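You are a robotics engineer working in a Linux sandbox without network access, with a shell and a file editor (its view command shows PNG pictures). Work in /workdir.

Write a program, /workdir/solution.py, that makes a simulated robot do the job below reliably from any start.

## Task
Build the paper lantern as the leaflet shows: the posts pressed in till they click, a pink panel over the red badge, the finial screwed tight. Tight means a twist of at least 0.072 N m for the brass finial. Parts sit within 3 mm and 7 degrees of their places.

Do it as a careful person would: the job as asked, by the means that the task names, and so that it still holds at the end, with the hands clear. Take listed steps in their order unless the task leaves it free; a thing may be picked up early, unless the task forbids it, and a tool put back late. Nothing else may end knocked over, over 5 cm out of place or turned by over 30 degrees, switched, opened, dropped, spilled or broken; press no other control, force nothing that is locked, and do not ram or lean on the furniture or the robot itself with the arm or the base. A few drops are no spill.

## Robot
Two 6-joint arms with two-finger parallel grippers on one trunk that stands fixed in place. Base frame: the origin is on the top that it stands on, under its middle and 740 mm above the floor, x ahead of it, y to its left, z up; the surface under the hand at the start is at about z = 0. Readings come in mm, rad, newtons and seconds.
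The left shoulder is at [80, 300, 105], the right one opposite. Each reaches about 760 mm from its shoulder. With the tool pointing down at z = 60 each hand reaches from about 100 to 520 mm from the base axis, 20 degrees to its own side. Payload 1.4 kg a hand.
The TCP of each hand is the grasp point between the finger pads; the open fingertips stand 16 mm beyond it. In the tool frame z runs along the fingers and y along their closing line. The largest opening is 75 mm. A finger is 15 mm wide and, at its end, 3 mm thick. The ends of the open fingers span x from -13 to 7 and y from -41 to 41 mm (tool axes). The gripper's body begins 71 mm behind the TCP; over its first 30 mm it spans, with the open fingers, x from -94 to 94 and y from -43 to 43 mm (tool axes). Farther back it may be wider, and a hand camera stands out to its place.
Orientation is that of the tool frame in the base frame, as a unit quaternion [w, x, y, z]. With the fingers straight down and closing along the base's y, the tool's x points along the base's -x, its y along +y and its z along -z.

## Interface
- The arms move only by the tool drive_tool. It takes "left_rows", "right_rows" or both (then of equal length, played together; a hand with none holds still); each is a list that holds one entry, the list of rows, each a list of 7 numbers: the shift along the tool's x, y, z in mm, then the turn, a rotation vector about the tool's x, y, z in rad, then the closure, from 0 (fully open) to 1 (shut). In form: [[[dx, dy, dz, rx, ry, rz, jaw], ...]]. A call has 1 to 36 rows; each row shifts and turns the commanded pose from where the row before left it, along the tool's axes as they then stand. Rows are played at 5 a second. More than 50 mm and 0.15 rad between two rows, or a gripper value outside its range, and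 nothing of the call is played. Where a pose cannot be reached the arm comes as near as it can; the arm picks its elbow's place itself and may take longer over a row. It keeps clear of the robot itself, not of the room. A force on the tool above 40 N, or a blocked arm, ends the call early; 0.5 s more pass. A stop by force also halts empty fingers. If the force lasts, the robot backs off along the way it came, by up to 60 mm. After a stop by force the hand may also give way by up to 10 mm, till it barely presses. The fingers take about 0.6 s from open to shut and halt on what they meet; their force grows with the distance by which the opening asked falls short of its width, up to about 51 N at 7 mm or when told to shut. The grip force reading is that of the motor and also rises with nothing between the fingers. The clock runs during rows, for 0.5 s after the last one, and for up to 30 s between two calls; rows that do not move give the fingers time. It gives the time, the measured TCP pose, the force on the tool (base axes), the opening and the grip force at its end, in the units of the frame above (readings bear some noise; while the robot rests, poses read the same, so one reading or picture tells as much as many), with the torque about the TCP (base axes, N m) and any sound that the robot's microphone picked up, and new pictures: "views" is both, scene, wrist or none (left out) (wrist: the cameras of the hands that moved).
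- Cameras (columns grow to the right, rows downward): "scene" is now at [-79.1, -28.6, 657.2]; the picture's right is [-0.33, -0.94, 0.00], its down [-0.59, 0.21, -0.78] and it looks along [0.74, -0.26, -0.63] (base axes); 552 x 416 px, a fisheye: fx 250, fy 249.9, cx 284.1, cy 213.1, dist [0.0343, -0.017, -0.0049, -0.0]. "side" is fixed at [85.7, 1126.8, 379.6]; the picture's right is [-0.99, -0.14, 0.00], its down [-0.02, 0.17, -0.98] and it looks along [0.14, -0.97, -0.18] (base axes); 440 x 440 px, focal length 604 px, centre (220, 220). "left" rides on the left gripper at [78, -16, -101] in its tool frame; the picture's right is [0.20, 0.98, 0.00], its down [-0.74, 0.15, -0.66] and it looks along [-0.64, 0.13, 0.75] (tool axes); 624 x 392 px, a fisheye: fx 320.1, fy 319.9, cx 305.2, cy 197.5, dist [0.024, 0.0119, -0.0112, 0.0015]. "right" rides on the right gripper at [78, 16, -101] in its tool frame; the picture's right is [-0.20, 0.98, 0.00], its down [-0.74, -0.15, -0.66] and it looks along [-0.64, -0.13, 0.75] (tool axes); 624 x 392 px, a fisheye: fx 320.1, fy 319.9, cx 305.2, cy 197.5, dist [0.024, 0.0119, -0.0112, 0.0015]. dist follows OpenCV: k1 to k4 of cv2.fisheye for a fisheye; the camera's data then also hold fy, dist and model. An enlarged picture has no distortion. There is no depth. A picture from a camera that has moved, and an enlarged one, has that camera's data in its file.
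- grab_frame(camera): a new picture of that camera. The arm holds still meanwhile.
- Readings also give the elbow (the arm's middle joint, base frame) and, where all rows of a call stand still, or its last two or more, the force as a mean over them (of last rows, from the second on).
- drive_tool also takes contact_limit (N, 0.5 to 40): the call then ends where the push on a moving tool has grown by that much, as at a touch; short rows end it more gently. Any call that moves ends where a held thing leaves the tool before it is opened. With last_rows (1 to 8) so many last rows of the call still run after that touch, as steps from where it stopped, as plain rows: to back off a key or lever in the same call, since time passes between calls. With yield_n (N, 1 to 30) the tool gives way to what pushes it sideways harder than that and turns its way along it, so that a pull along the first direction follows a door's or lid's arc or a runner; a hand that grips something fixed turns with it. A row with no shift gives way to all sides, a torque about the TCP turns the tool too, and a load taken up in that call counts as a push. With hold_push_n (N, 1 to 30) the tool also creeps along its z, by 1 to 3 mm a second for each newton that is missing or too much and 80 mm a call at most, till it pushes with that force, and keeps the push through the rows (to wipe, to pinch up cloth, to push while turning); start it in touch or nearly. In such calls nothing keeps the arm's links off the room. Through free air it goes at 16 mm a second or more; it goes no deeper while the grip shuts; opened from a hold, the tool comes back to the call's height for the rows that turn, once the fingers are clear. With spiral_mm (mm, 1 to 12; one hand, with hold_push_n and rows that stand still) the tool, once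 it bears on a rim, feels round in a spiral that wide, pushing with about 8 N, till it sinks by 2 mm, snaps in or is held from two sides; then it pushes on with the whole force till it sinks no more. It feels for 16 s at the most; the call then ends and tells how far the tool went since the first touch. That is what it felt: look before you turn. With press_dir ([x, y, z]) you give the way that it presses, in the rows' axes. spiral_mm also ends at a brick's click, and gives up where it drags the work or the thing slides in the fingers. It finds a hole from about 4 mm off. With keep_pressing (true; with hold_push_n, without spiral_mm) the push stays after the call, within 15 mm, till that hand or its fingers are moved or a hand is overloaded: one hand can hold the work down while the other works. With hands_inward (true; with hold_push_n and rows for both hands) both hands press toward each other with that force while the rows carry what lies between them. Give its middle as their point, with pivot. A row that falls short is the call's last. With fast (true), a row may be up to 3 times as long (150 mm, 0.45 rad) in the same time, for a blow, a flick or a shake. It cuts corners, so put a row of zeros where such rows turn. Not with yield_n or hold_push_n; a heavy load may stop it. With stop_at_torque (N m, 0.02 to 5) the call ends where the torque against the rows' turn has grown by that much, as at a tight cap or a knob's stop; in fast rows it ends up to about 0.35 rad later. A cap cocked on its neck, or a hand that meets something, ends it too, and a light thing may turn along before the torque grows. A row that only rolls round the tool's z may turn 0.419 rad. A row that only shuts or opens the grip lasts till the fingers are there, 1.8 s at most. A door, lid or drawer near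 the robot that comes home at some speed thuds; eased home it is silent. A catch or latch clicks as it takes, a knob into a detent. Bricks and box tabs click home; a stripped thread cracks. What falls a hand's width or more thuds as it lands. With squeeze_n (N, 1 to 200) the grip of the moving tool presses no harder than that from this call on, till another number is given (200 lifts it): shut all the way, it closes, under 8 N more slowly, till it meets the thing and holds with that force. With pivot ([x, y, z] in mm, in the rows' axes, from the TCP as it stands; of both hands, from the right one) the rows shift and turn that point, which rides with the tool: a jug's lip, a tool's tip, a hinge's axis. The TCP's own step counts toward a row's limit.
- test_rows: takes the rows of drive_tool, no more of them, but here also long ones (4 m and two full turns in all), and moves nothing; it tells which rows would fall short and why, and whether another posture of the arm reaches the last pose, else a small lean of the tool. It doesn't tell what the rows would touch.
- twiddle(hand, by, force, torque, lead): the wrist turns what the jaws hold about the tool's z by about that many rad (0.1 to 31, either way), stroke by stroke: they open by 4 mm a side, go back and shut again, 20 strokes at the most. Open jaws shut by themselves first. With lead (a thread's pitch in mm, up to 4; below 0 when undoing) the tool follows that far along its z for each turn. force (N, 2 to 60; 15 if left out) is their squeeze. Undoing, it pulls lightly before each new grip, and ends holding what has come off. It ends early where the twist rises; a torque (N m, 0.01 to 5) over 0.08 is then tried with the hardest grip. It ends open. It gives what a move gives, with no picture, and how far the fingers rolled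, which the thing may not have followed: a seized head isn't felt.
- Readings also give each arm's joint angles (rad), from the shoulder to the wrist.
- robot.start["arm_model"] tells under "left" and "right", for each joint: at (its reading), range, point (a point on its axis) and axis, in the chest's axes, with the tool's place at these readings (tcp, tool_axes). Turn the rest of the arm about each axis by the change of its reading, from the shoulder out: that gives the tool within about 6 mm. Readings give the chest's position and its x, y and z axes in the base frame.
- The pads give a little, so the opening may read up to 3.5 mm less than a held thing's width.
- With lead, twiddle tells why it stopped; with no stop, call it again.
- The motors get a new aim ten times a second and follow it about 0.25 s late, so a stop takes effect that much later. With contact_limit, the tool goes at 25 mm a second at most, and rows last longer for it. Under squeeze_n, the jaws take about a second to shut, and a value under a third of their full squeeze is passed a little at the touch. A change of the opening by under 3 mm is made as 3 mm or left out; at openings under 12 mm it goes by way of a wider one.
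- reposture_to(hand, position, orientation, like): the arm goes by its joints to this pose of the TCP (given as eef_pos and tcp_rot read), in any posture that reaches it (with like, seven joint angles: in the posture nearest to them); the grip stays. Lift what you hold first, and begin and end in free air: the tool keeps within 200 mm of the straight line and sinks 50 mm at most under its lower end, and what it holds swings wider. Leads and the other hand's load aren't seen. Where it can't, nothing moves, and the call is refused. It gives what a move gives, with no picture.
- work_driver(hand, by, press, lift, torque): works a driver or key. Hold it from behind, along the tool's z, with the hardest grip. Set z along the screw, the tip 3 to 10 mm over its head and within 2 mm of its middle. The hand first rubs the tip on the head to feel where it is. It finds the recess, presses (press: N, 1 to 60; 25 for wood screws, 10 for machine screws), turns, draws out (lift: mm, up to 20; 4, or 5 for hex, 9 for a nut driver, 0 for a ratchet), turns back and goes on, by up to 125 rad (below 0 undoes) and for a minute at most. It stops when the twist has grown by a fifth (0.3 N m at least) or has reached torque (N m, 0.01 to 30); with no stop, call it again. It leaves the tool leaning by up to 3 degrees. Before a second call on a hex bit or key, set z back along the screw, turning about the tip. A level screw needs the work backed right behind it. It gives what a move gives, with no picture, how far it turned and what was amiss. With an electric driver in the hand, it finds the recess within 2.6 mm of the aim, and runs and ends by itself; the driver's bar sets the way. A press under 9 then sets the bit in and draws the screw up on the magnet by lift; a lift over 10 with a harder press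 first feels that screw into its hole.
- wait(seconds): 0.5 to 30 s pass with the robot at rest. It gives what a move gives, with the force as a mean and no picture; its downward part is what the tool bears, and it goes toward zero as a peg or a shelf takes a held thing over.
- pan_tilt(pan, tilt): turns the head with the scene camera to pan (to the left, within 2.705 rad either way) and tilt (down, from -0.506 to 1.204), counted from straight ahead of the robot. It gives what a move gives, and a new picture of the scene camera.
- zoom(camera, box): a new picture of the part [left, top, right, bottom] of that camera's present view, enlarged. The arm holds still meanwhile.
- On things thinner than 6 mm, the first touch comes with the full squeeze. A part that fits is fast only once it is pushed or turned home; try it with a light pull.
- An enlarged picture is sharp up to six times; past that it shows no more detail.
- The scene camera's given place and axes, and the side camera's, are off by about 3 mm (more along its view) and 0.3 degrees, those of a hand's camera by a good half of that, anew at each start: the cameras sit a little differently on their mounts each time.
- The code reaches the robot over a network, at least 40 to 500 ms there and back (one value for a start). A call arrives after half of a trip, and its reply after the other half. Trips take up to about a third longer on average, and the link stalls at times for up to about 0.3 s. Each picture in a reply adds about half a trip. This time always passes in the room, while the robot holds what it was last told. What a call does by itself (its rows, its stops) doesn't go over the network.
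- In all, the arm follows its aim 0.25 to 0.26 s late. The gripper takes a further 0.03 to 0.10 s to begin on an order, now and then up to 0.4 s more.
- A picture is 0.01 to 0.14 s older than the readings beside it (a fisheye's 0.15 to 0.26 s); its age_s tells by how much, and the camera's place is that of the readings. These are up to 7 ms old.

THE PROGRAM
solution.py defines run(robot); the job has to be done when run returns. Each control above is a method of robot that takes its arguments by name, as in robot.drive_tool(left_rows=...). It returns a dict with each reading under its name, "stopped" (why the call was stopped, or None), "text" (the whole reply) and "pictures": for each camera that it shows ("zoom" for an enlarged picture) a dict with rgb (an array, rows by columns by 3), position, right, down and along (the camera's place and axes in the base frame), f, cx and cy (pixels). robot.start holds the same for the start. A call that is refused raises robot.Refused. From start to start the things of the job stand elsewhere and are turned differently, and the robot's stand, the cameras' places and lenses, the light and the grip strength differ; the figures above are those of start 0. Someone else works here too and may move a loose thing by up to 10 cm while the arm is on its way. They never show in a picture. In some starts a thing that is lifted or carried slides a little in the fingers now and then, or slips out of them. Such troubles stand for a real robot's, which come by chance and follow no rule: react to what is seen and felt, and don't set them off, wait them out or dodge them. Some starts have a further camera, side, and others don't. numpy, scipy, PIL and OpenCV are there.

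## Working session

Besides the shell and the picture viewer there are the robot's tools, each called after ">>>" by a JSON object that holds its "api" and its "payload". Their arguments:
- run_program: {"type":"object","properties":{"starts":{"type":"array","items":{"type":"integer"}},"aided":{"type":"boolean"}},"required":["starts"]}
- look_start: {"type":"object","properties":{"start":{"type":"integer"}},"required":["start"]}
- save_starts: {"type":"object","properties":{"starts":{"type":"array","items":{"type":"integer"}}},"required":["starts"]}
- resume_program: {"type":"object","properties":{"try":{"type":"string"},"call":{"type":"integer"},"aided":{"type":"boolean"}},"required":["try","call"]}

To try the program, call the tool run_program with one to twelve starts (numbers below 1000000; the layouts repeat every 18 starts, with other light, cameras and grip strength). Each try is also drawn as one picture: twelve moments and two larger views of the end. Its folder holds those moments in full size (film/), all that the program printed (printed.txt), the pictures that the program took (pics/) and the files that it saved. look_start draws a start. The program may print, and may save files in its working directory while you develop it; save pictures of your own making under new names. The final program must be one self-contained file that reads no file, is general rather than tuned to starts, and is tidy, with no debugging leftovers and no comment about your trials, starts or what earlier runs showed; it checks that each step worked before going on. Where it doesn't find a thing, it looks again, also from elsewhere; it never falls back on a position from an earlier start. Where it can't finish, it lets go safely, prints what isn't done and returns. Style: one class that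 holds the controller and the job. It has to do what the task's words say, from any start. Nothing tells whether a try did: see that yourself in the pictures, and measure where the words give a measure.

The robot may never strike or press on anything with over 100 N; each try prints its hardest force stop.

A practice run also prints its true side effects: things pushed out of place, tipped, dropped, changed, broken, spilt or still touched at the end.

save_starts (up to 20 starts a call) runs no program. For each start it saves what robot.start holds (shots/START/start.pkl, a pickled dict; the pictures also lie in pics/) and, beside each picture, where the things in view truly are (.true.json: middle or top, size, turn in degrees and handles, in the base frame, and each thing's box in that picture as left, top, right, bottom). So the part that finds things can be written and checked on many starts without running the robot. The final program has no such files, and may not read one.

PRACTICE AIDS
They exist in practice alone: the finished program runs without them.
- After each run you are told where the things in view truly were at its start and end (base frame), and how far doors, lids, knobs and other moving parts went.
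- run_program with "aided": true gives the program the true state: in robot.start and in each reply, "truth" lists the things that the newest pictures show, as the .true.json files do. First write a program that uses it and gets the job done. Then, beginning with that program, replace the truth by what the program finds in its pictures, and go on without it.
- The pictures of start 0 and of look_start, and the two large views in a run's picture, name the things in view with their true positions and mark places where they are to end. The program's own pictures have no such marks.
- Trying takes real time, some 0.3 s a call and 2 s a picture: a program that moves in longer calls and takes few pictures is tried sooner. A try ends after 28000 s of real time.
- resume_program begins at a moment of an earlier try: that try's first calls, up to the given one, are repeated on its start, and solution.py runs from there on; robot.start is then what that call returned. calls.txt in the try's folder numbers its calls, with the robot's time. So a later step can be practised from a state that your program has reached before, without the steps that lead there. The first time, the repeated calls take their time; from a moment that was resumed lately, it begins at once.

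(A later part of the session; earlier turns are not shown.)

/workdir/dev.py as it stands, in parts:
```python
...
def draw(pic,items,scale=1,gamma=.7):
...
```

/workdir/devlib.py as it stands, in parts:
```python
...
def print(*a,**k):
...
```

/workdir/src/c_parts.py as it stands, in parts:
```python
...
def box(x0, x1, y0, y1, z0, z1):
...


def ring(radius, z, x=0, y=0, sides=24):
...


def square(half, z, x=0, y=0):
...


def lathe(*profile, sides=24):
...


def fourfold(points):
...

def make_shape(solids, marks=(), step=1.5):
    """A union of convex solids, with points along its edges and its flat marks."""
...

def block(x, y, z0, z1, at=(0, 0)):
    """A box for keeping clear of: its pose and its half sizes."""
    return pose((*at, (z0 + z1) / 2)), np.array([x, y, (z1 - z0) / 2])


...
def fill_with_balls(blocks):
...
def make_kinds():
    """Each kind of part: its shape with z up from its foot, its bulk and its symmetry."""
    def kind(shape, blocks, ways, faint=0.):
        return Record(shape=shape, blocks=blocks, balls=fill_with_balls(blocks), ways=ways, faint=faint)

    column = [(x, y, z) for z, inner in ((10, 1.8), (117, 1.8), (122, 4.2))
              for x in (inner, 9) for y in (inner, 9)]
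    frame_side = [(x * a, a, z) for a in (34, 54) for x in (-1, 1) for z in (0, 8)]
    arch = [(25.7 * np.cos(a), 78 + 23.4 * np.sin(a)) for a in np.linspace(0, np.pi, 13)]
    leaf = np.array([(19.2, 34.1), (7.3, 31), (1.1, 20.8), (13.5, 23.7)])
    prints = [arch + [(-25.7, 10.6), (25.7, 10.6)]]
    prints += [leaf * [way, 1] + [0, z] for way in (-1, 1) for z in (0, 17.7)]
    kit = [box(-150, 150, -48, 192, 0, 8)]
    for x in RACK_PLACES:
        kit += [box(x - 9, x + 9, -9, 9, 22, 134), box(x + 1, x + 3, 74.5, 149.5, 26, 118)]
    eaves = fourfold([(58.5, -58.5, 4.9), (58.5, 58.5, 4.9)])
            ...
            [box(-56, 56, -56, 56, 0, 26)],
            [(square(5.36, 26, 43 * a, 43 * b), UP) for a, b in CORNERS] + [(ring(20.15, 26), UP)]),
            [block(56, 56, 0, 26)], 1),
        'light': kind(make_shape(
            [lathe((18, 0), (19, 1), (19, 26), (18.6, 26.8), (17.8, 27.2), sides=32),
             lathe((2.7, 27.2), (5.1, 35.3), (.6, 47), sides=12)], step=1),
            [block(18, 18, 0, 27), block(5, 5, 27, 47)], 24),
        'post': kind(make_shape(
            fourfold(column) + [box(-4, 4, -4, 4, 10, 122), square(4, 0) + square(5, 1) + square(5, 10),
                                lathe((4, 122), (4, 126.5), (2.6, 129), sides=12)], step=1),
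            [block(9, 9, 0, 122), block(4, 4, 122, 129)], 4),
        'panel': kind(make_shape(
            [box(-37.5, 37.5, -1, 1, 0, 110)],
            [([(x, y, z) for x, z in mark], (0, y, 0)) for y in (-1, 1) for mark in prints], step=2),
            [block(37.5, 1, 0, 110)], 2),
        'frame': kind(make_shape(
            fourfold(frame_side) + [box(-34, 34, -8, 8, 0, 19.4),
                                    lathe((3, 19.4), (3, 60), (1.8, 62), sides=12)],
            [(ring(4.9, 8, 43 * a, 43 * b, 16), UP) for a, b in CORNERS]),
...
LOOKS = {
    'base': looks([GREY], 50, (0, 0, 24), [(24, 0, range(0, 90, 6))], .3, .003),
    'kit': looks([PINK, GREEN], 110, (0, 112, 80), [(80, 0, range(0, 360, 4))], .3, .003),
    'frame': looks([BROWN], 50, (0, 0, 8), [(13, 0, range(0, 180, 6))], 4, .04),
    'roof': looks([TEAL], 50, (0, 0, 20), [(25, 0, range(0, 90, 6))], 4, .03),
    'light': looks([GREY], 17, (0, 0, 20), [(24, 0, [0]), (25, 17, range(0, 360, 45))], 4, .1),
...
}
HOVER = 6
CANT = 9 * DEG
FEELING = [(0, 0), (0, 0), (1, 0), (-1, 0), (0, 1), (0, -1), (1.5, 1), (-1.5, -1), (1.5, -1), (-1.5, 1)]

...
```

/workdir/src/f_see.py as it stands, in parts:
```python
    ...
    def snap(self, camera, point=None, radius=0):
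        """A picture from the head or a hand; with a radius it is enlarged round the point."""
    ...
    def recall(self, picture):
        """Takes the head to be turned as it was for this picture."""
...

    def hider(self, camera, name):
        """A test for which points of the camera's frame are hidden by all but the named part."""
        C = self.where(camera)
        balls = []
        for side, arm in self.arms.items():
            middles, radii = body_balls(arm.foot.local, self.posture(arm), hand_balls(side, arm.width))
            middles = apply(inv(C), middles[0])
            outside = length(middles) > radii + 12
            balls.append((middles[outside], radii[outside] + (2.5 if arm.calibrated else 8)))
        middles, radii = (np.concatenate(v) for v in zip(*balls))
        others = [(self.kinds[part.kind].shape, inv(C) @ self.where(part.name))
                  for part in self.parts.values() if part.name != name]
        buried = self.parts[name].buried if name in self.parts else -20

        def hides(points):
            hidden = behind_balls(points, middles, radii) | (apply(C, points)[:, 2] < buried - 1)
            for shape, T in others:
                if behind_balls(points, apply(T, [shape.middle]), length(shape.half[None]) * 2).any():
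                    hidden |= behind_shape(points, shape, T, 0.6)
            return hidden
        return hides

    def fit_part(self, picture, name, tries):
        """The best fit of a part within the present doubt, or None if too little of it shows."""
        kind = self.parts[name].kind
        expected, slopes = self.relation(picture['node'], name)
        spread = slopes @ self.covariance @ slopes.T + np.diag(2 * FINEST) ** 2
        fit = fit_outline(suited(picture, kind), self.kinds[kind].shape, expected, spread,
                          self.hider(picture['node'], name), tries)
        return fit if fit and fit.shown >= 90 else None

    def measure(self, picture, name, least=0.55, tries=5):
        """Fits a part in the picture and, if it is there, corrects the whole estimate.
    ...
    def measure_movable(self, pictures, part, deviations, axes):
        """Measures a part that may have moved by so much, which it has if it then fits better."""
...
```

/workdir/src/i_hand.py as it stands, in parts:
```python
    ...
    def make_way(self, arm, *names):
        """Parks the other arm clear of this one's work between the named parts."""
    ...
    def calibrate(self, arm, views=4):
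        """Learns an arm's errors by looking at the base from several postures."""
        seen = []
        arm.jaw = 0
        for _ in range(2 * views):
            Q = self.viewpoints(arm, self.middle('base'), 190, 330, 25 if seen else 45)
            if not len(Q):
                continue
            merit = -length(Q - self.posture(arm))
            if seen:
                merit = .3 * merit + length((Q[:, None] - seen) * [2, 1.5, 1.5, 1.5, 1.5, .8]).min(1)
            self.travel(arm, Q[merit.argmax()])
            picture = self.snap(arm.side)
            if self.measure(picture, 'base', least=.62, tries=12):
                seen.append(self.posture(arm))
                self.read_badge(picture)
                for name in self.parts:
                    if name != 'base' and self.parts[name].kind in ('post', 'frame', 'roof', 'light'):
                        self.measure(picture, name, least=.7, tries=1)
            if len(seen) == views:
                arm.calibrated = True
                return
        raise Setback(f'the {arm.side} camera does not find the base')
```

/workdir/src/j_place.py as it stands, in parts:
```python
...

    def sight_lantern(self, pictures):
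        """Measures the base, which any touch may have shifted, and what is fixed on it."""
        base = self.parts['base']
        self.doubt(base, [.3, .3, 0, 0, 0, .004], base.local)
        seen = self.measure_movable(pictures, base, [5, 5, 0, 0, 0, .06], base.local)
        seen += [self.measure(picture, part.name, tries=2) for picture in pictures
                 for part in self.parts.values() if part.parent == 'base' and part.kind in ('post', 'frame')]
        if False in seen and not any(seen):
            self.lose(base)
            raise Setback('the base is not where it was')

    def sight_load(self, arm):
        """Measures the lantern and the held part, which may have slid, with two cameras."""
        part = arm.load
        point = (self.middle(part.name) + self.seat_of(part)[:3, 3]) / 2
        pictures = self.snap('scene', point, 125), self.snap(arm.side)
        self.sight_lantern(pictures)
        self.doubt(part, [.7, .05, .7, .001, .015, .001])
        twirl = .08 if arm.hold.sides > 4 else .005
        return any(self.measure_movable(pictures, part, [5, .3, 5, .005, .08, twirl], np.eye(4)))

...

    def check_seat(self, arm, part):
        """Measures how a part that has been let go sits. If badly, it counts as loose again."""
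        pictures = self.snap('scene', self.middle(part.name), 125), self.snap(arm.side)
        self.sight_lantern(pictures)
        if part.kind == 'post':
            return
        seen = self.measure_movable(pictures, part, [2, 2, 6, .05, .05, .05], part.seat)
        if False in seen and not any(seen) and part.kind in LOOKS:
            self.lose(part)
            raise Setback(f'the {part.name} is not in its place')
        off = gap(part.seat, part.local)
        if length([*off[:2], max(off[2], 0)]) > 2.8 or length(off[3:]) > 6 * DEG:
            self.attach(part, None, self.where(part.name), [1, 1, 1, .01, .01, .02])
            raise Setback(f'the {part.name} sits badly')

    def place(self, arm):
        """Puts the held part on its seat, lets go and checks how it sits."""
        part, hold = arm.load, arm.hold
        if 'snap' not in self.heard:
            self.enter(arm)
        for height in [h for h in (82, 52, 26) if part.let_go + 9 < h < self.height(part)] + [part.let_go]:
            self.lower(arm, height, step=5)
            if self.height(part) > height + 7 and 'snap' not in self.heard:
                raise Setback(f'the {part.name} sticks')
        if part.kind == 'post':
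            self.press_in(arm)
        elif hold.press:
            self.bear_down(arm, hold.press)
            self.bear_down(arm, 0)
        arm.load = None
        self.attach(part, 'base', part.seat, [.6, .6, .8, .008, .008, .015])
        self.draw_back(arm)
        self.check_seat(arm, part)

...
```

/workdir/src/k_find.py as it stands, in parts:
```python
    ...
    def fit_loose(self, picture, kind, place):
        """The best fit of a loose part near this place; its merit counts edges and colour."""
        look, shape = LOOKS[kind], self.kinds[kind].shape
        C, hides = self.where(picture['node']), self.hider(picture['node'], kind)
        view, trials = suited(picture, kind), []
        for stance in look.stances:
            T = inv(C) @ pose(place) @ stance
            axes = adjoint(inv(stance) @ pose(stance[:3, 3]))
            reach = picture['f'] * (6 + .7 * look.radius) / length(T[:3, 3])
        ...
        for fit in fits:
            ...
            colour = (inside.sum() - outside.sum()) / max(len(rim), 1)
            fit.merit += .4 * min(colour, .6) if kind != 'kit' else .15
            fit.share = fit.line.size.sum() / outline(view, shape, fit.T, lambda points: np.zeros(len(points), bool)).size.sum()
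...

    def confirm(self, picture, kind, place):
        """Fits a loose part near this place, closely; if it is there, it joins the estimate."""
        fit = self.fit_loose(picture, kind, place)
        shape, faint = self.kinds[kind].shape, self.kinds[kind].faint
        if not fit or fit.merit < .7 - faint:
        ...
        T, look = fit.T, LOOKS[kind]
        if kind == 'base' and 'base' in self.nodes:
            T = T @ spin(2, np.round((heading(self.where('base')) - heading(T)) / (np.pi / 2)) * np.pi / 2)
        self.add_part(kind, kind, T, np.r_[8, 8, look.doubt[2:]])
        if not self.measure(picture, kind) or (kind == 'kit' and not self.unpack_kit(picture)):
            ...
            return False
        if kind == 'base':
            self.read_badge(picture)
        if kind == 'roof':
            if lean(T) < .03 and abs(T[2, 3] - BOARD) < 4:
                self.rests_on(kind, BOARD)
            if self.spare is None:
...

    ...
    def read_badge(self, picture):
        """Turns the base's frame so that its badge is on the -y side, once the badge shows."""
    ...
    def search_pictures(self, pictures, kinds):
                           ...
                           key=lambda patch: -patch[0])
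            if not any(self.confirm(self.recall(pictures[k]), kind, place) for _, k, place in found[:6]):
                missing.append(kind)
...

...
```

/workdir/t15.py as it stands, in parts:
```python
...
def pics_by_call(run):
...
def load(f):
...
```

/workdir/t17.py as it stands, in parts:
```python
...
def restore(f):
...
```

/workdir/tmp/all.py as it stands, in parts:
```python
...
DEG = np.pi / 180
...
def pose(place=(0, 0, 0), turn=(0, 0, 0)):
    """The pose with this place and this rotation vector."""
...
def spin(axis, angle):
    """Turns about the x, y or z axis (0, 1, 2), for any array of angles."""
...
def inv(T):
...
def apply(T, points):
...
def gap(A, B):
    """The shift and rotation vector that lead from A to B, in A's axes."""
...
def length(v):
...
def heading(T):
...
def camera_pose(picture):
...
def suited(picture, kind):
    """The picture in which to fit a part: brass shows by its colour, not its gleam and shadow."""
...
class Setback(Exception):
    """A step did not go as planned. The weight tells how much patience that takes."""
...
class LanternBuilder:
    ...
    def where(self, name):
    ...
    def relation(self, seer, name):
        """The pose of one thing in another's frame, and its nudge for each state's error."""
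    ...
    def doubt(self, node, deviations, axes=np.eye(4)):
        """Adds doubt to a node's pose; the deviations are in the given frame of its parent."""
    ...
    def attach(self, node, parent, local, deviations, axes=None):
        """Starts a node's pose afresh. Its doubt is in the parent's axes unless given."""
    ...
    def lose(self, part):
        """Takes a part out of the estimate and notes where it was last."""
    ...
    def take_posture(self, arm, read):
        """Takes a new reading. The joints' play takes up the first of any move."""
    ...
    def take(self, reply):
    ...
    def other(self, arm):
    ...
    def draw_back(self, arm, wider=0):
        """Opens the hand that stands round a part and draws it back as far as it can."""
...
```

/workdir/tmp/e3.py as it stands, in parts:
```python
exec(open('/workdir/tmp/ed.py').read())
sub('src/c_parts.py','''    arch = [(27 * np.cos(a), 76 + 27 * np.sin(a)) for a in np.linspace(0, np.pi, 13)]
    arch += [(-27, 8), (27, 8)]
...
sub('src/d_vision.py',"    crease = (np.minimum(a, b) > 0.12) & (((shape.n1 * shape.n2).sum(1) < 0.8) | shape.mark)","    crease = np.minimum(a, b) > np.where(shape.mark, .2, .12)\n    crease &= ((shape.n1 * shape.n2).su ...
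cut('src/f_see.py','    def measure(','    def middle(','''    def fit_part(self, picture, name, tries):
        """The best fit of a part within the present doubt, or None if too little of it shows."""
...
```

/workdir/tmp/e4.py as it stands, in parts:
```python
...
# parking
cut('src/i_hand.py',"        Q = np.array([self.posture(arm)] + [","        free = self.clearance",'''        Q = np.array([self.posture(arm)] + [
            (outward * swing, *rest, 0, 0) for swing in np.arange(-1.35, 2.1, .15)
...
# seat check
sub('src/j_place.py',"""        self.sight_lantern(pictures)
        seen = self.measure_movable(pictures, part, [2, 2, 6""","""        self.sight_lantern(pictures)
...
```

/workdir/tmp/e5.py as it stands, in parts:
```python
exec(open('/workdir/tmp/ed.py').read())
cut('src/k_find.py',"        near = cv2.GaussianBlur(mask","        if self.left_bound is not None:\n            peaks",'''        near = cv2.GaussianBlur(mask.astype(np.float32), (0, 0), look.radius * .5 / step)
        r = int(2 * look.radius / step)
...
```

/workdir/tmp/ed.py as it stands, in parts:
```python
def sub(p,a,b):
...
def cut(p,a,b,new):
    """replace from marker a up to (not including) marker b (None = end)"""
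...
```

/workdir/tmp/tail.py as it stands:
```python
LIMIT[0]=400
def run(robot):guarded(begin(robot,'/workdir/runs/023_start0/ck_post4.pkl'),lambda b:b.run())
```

View /workdir/tmp/m.png

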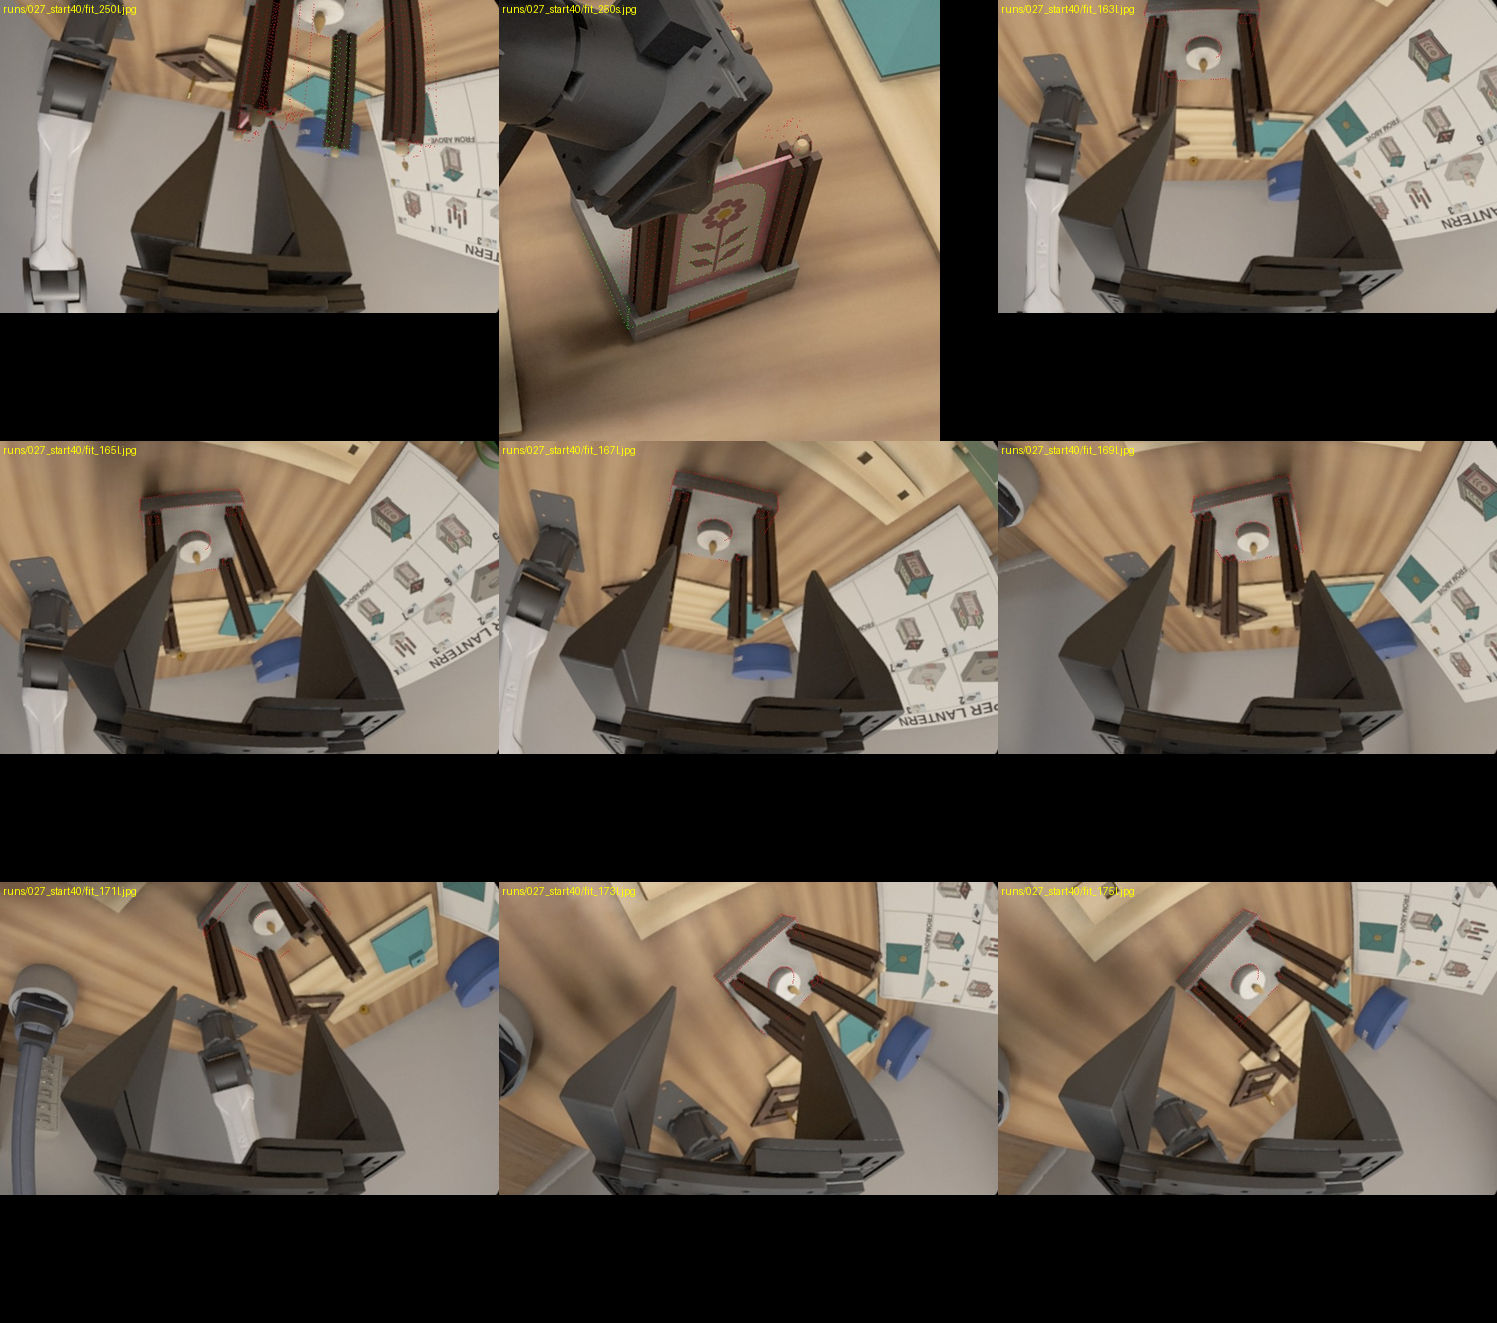

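```bash
cd /workdir && cat > tmp/e6.py <<'E'
exec(open('/workdir/tmp/ed.py').read())
sub('src/c_parts.py','''def block(x, y, z0''','''def joined(pieces):
    """One shape from several, each with its pose."""
    def turned(field):
        return np.concatenate([getattr(shape, field) @ T[:3, :3].T for shape, T in pieces])

    points = np.concatenate([apply(T, shape.points) for shape, T in pieces])
    low, high = points.min(0), points.max(0)
    return Record(points=points, tangent=turned('tangent'), n1=turned('n1'), n2=turned('n2'),
                  mark=np.concatenate([shape.mark for shape, _ in pieces]),
                  step=np.concatenate([shape.step for shape, _ in pieces]),
                  planes=[faces @ inv(T) for shape, T in pieces for faces in shape.planes],
                  middle=(low + high) / 2, half=(high - low) / 2)


def block(x, y, z0''')
sub('src/c_parts.py','''    def kind(shape, blocks, ways, faint=0.):
        return Record(shape=shape, blocks=blocks, balls=fill_with_balls(blocks), ways=ways, faint=faint)
''','''    def kind(shape, blocks, ways, faint=0., plain=None):
        return Record(shape=shape, plain=plain or shape, blocks=blocks,
                      balls=fill_with_balls(blocks), ways=ways, faint=faint)
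''')
sub('src/c_parts.py','''            fourfold(column) + [box(-4, 4, -4, 4, 10, 122), square(4, 0) + square(5, 1) + square(5, 10),
                                lathe((4, 122), (4, 126.5), (2.6, 129), sides=12)], step=1),
            [block(9, 9, 0, 122), block(4, 4, 122, 129)], 4),''','''            fourfold(column) + [box(-4, 4, -4, 4, 10, 122), tenon, pin], step=1),
            [block(9, 9, 0, 122), block(4, 4, 122, 129)], 4,
            plain=make_shape([box(-9, 9, -9, 9, 10, 122), tenon, pin], step=2)),''')
sub('src/c_parts.py','''    frame_side =''','''    tenon = square(4, 0) + square(5, 1) + square(5, 10)
    pin = lathe((4, 122), (4, 126.5), (2.6, 129), sides=12)
    frame_side =''')
sub('src/f_see.py','''    def hider(self, camera, name):
        """A test for which points of the camera's frame are hidden by all but the named part."""''','''    def shape_of(self, name):
        """The shape of a part or a kind of part; the base's includes all that sits on it."""
        shape = self.kinds[self.parts[name].kind if name in self.parts else name].shape
        seated = [(self.kinds[part.kind].plain, part.local)
                  for part in self.parts.values() if part.parent == name == 'base']
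        return joined([(shape, np.eye(4))] + seated) if seated else shape

    def hider(self, camera, name):
        """A test for which points of the camera's frame are hidden by all but the named shape."""''')
sub('src/f_see.py','''        others = [(self.kinds[part.kind].shape, inv(C) @ self.where(part.name))
                  for part in self.parts.values() if part.name != name]''','''        others = [(self.kinds[part.kind].plain, inv(C) @ self.where(part.name))
                  for part in self.parts.values()
                  if part.name != name and not part.parent == name == 'base']''')
sub('src/f_see.py',"suited(picture, kind), self.kinds[kind].shape, expected","suited(picture, kind), self.shape_of(name), expected")
sub('src/i_hand.py','''                for name in self.parts:
                    if name != 'base' and self.parts[name].kind in ('post', 'frame', 'roof', 'light'):
                        self.measure(picture, name, least=.7, tries=1)
''','''                for part in self.parts.values():
                    if part.kind in ('post', 'frame', 'roof', 'light') and part.parent != 'base':
                        self.measure(picture, part.name, least=.7, tries=1)
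''')
cut('src/j_place.py',"    def sight_lantern","    def sight_load",'''    def sight_lantern(self, pictures):
        """Measures the lantern, which any touch may have shifted, and the frame on it."""
        base, frame = self.parts['base'], self.parts['frame']
        self.doubt(base, [.3, .3, 0, 0, 0, .004], base.local)
        seen = self.measure_movable(pictures, base, [5, 5, 0, 0, 0, .06], base.local)
        if False in seen and not any(seen):
            self.lose(base)
            raise Setback('the base is not where it was')
        if frame.parent == 'base':
            for picture in pictures:
                self.measure(picture, frame.name, tries=2)

''')
cut('src/j_place.py',"    def check_seat","    def place",'''    def sits_well(self, part, pictures):
        """Whether a part sits in its place, or None if it should show there and does not."""
        self.sight_lantern(pictures)
        seen = self.measure_movable(pictures, part, [2, 2, 6, .05, .05, .05], part.seat)
        if False in seen and not any(seen):
            return None
        off = gap(part.seat, part.local)
        return length([*off[:2], max(off[2], 0)]) < 2.8 and length(off[3:]) < 6 * DEG

    def check_seat(self, arm, part):
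        """Looks at a part that has been let go; in doubt, again with the arm out of the way."""
        place = self.middle(part.name)
        if self.sits_well(part, (self.snap('scene', place, 125), self.snap(arm.side))):
            return
        self.attach(part, 'base', part.seat, SEATED)
        self.make_way(self.other(arm), 'base')
        well = self.sits_well(part, [self.snap('scene', place, 125)])
        if well is None:
            self.lose(part)
            raise Setback(f'the {part.name} is not in its place')
        if not well:
            self.attach(part, None, self.where(part.name), [1, 1, 1, .01, .01, .02])
            raise Setback(f'the {part.name} sits badly')

''')
sub('src/j_place.py','''        self.attach(part, 'base', part.seat, [.6, .6, .8, .008, .008, .015])
        self.draw_back(arm)
        self.check_seat(arm, part)''','''        self.attach(part, 'base', part.seat, SEATED)
        self.draw_back(arm)
        if part.kind != 'post':
            self.check_seat(arm, part)''')
sub('src/c_parts.py',"HOVER = 6\n","HOVER = 6\nSEATED = [.6, .6, .8, .008, .008, .015]     # the play of a part on its seat\n")
# finding the base again
sub('src/k_find.py','''        look, shape = LOOKS[kind], self.kinds[kind].shape
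        C, hides''','''        look, shape = LOOKS[kind], self.shape_of(kind)
        before = heading(self.where(kind)) if kind == 'base' and kind in self.lost else 0
        C, hides''')
sub('src/k_find.py',"T = inv(C) @ pose(place) @ stance\n","T = inv(C) @ pose(place, (0, 0, before)) @ stance\n")
sub('src/c_parts.py',"[(24, 0, range(0, 90, 6))], .3, .003)","[(24, 0, range(-42, 46, 6))], .3, .003)")
sub('src/k_find.py','''        if kind == 'base' and 'base' in self.nodes:
            T = T @ spin(2, np.round((heading(self.where('base')) - heading(T)) / (np.pi / 2)) * np.pi / 2)
''','')
sub('src/k_find.py',"shape, faint = self.kinds[kind].shape, self.kinds[kind].faint","shape, faint = self.shape_of(kind), self.kinds[kind].faint")
sub('src/k_find.py',"fit.merit += .4 * min(colour, .6) if kind != 'kit' else .15","fit.merit += .15 if shape.half[2] > 60 else .4 * min(colour, .6)")
sub('src/k_find.py','''        if kind == 'base':
            self.read_badge(picture)
''','''        if kind == 'base':
            self.badge_seen &= any(part.kind == 'post' and part.parent == 'base'
                                   for part in self.parts.values())
            self.read_badge(picture)
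''')
sub('src/k_find.py','''            if not any(self.confirm(self.recall(pictures[k]), kind, place) for _, k, place in found[:6]):''','''            found = [(k, place) for _, k, place in found[:6]]
            if kind == 'base' and kind in self.lost:
                spots = self.lost[kind] * [1, 1, 0] + ([(0, 0, 0)] + ring(65, 0, sides=6))
                found = [(k, spot) for spot in spots for k in range(len(pictures))] + found
            if not any(self.confirm(self.recall(pictures[k]), kind, place) for k, place in found):''')
E
python tmp/e6.py; cat > t20.py <<'E'
exec(open('t17.py').read().split("if __name__")[0]);exec(open('t15.py').read().split("if __name__")[0].split('\n',1)[1])
run='027_start40';b=restore(f'runs/{run}/ck_post4.pkl');P=pics_by_call(run);arm=b.arms['left'];outs=[]
L={n:r for n,name,k,r in pickle.load(open(f'runs/{run}/log.pkl','rb'))}
for call in (163,165,167,169,171,173):
    b.take(L[call-1]);p=load(P[call]);p['node']='left camera';b.take_posture(arm,camera_pose(p)@inv(arm.mount))
    t0=time.time();f=b.fit_part(p,'base',12);print(call,'%.2f'%f.score,f.shown.round(),f.surprise.round(),gap(b.relation(p['node'],'base')[0],f.T),'%.1f s'%(time.time()-t0));outs.append(draw(p,[f.line]))
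    b.measure(p,'base',.62,12)
cv2.imwrite('tmp/m.png',np.vstack([np.hstack(outs[:3]),np.hstack(outs[3:])])[...,::-1])
E
python t20.py
```

```text
163 0.80 1336.0 6.0 [-16.55   6.52  -4.6    0.     0.02  -0.04] 0.4 s
165 0.80 1279.0 1.0 [-0.61  0.01 -0.67 -0.   -0.   -0.  ] 0.2 s
167 0.82 1363.0 1.0 [-0.07  0.73  0.15 -0.   -0.    0.  ] 0.1 s
169 0.79 1454.0 1.0 [ 0.09  0.6   0.08 -0.   -0.   -0.  ] 0.2 s
171 0.81 1447.0 1.0 [ 0.8  -0.41 -0.01 -0.   -0.   -0.  ] 0.2 s
173 0.79 1449.0 4.0 [ 0.2   1.73  2.18  0.   -0.01  0.  ] 0.2 s
```

View /workdir/tmp/m.png

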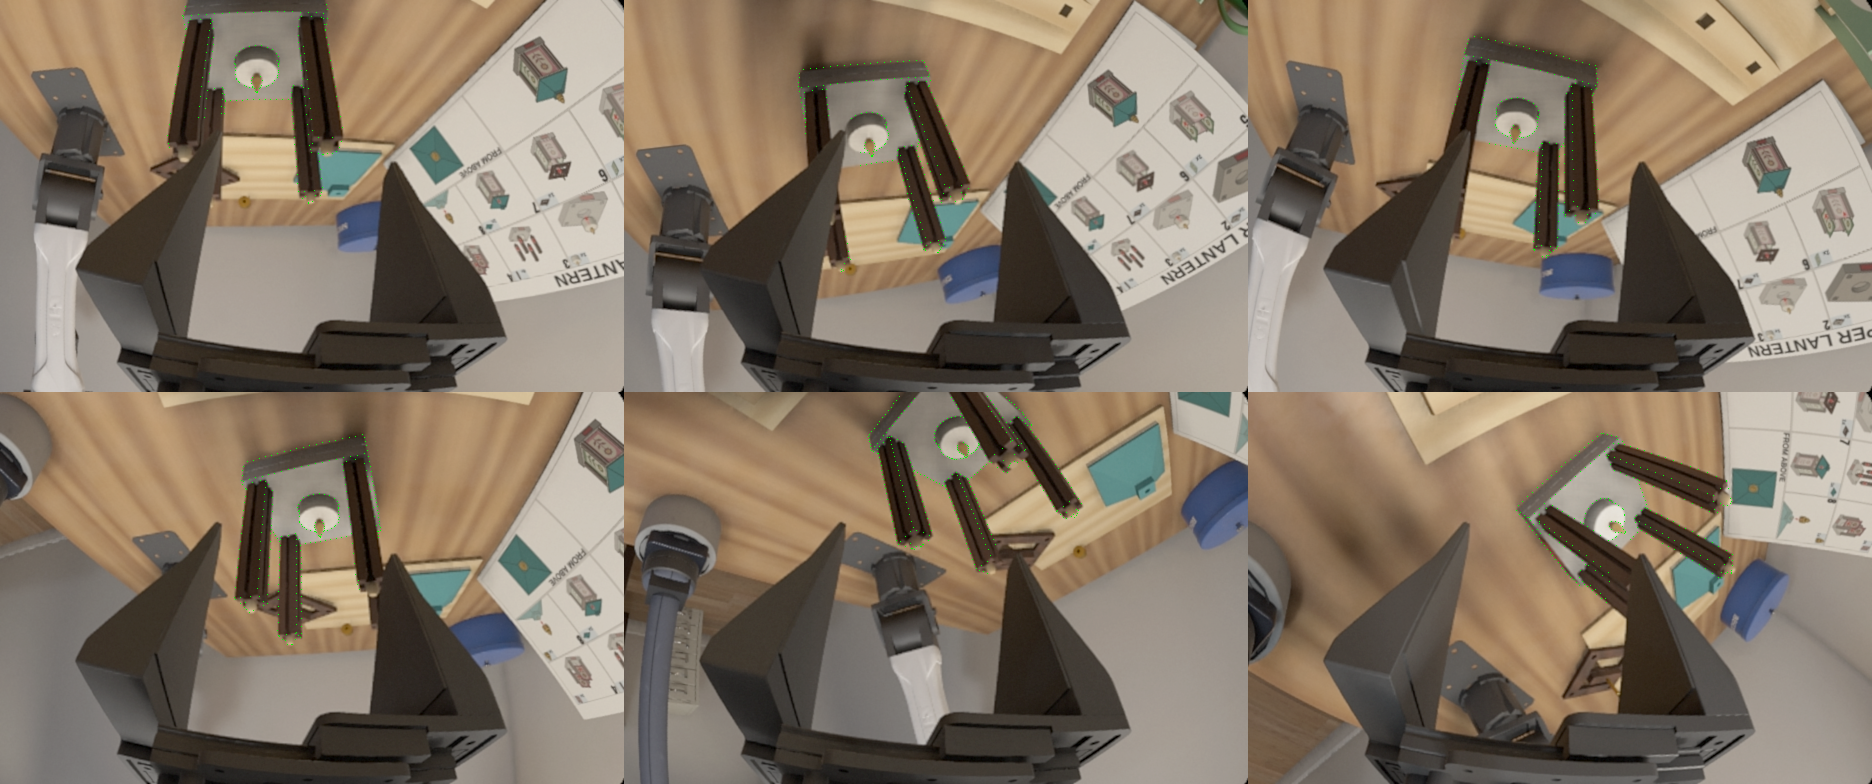

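```bash
cd /workdir && ls -la src && wc -l src/*.py && cat build.sh rs.sh full.py ex9.py
```

```text
total 128
drwxr-xr-x 2 agent agent  4096 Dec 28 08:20 .
drwxr-xr-x 9 agent agent  4096 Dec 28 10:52 ..
-rw-r--r-- 1 agent agent  2588 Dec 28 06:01 a_geometry.py
-rw-r--r-- 1 agent agent  5288 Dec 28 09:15 b_arm.py
-rw-r--r-- 1 agent agent 10942 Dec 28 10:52 c_parts.py
-rw-r--r-- 1 agent agent 10722 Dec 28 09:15 d_vision.py
-rw-r--r-- 1 agent agent  8519 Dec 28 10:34 e_core.py
-rw-r--r-- 1 agent agent  6021 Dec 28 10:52 f_see.py
-rw-r--r-- 1 agent agent  9112 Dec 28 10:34 g_move.py
-rw-r--r-- 1 agent agent  3998 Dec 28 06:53 h_plan.py
-rw-r--r-- 1 agent agent  3874 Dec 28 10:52 i_hand.py
-rw-r--r-- 1 agent agent 11133 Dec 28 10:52 j_place.py
-rw-r--r-- 1 agent agent 11546 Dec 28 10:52 k_find.py
-rw-r--r-- 1 agent agent 11274 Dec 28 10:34 l_finial.py
-rw-r--r-- 1 agent agent  3468 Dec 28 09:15 m_job.py
-rw-r--r-- 1 agent agent    48 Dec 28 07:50 z_run.py
  103 src/a_geometry.py
  122 src/b_arm.py
  222 src/c_parts.py
  229 src/d_vision.py
  177 src/e_core.py
  111 src/f_see.py
  184 src/g_move.py
   69 src/h_plan.py
   69 src/i_hand.py
  222 src/j_place.py
  205 src/k_find.py
  216 src/l_finial.py
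   89 src/m_job.py
    2 src/z_run.py
 2020 total
#!/bin/bash
# build.sh [dev-tail]  : concatenates the sources
cd /workdir
python - "$@" <<'PY'
import glob,sys
s=''
for f in sorted(glob.glob('src/[a-y]_*.py')):
    t=open(f).read().strip('\n')
    s+=('' if not s else '\n\n' if t.startswith(' ') else '\n\n\n')+t
for f in (['devlib.py']+sys.argv[1:] if sys.argv[1:] else ['src/z_run.py']):s+='\n\n\n'+open(f).read().strip('\n')
open('solution.py','w').write(s+'\n');compile(s,'solution.py','exec')
PY
#!/bin/bash
# rs.sh RUN CK LIMIT [expr]: builds a resume tail
cat > /workdir/tmp/tail.py <<P
LIMIT[0]=$3
def run(robot):guarded(begin(robot,'/workdir/runs/$1/ck_$2.pkl'),lambda b:${4:-b.run()})
P
/workdir/build.sh tmp/tail.py
grep "checkpoint $2 " /workdir/runs/$1/log.txt
LIMIT[0]=800
def run(robot):guarded(begin(robot),lambda b:b.run())
LIMIT[0]=800
def job(b):
    b.build();print('built')
    st=b.strokes;arm=st.arm
    for k in range(2):
        start,*hs=st.headings.mean()+np.arange(24,-25,-4)*DEG
        b.grip_on_rod(st,start,0,50)
        for h in hs:
            b.twist_at(st,h,-3);b.snap(arm.side);b.versus('finial');say([(t['name'],t['yaw']) for t in b.robot.truth if t['name'] in('lantern base','lantern roof')])
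            if 'crack' in b.heard:break
        b.set_jaws(arm,33)
        if 'crack' in b.heard:print('CRACK');break
def run(robot):guarded(begin(robot),job)
```

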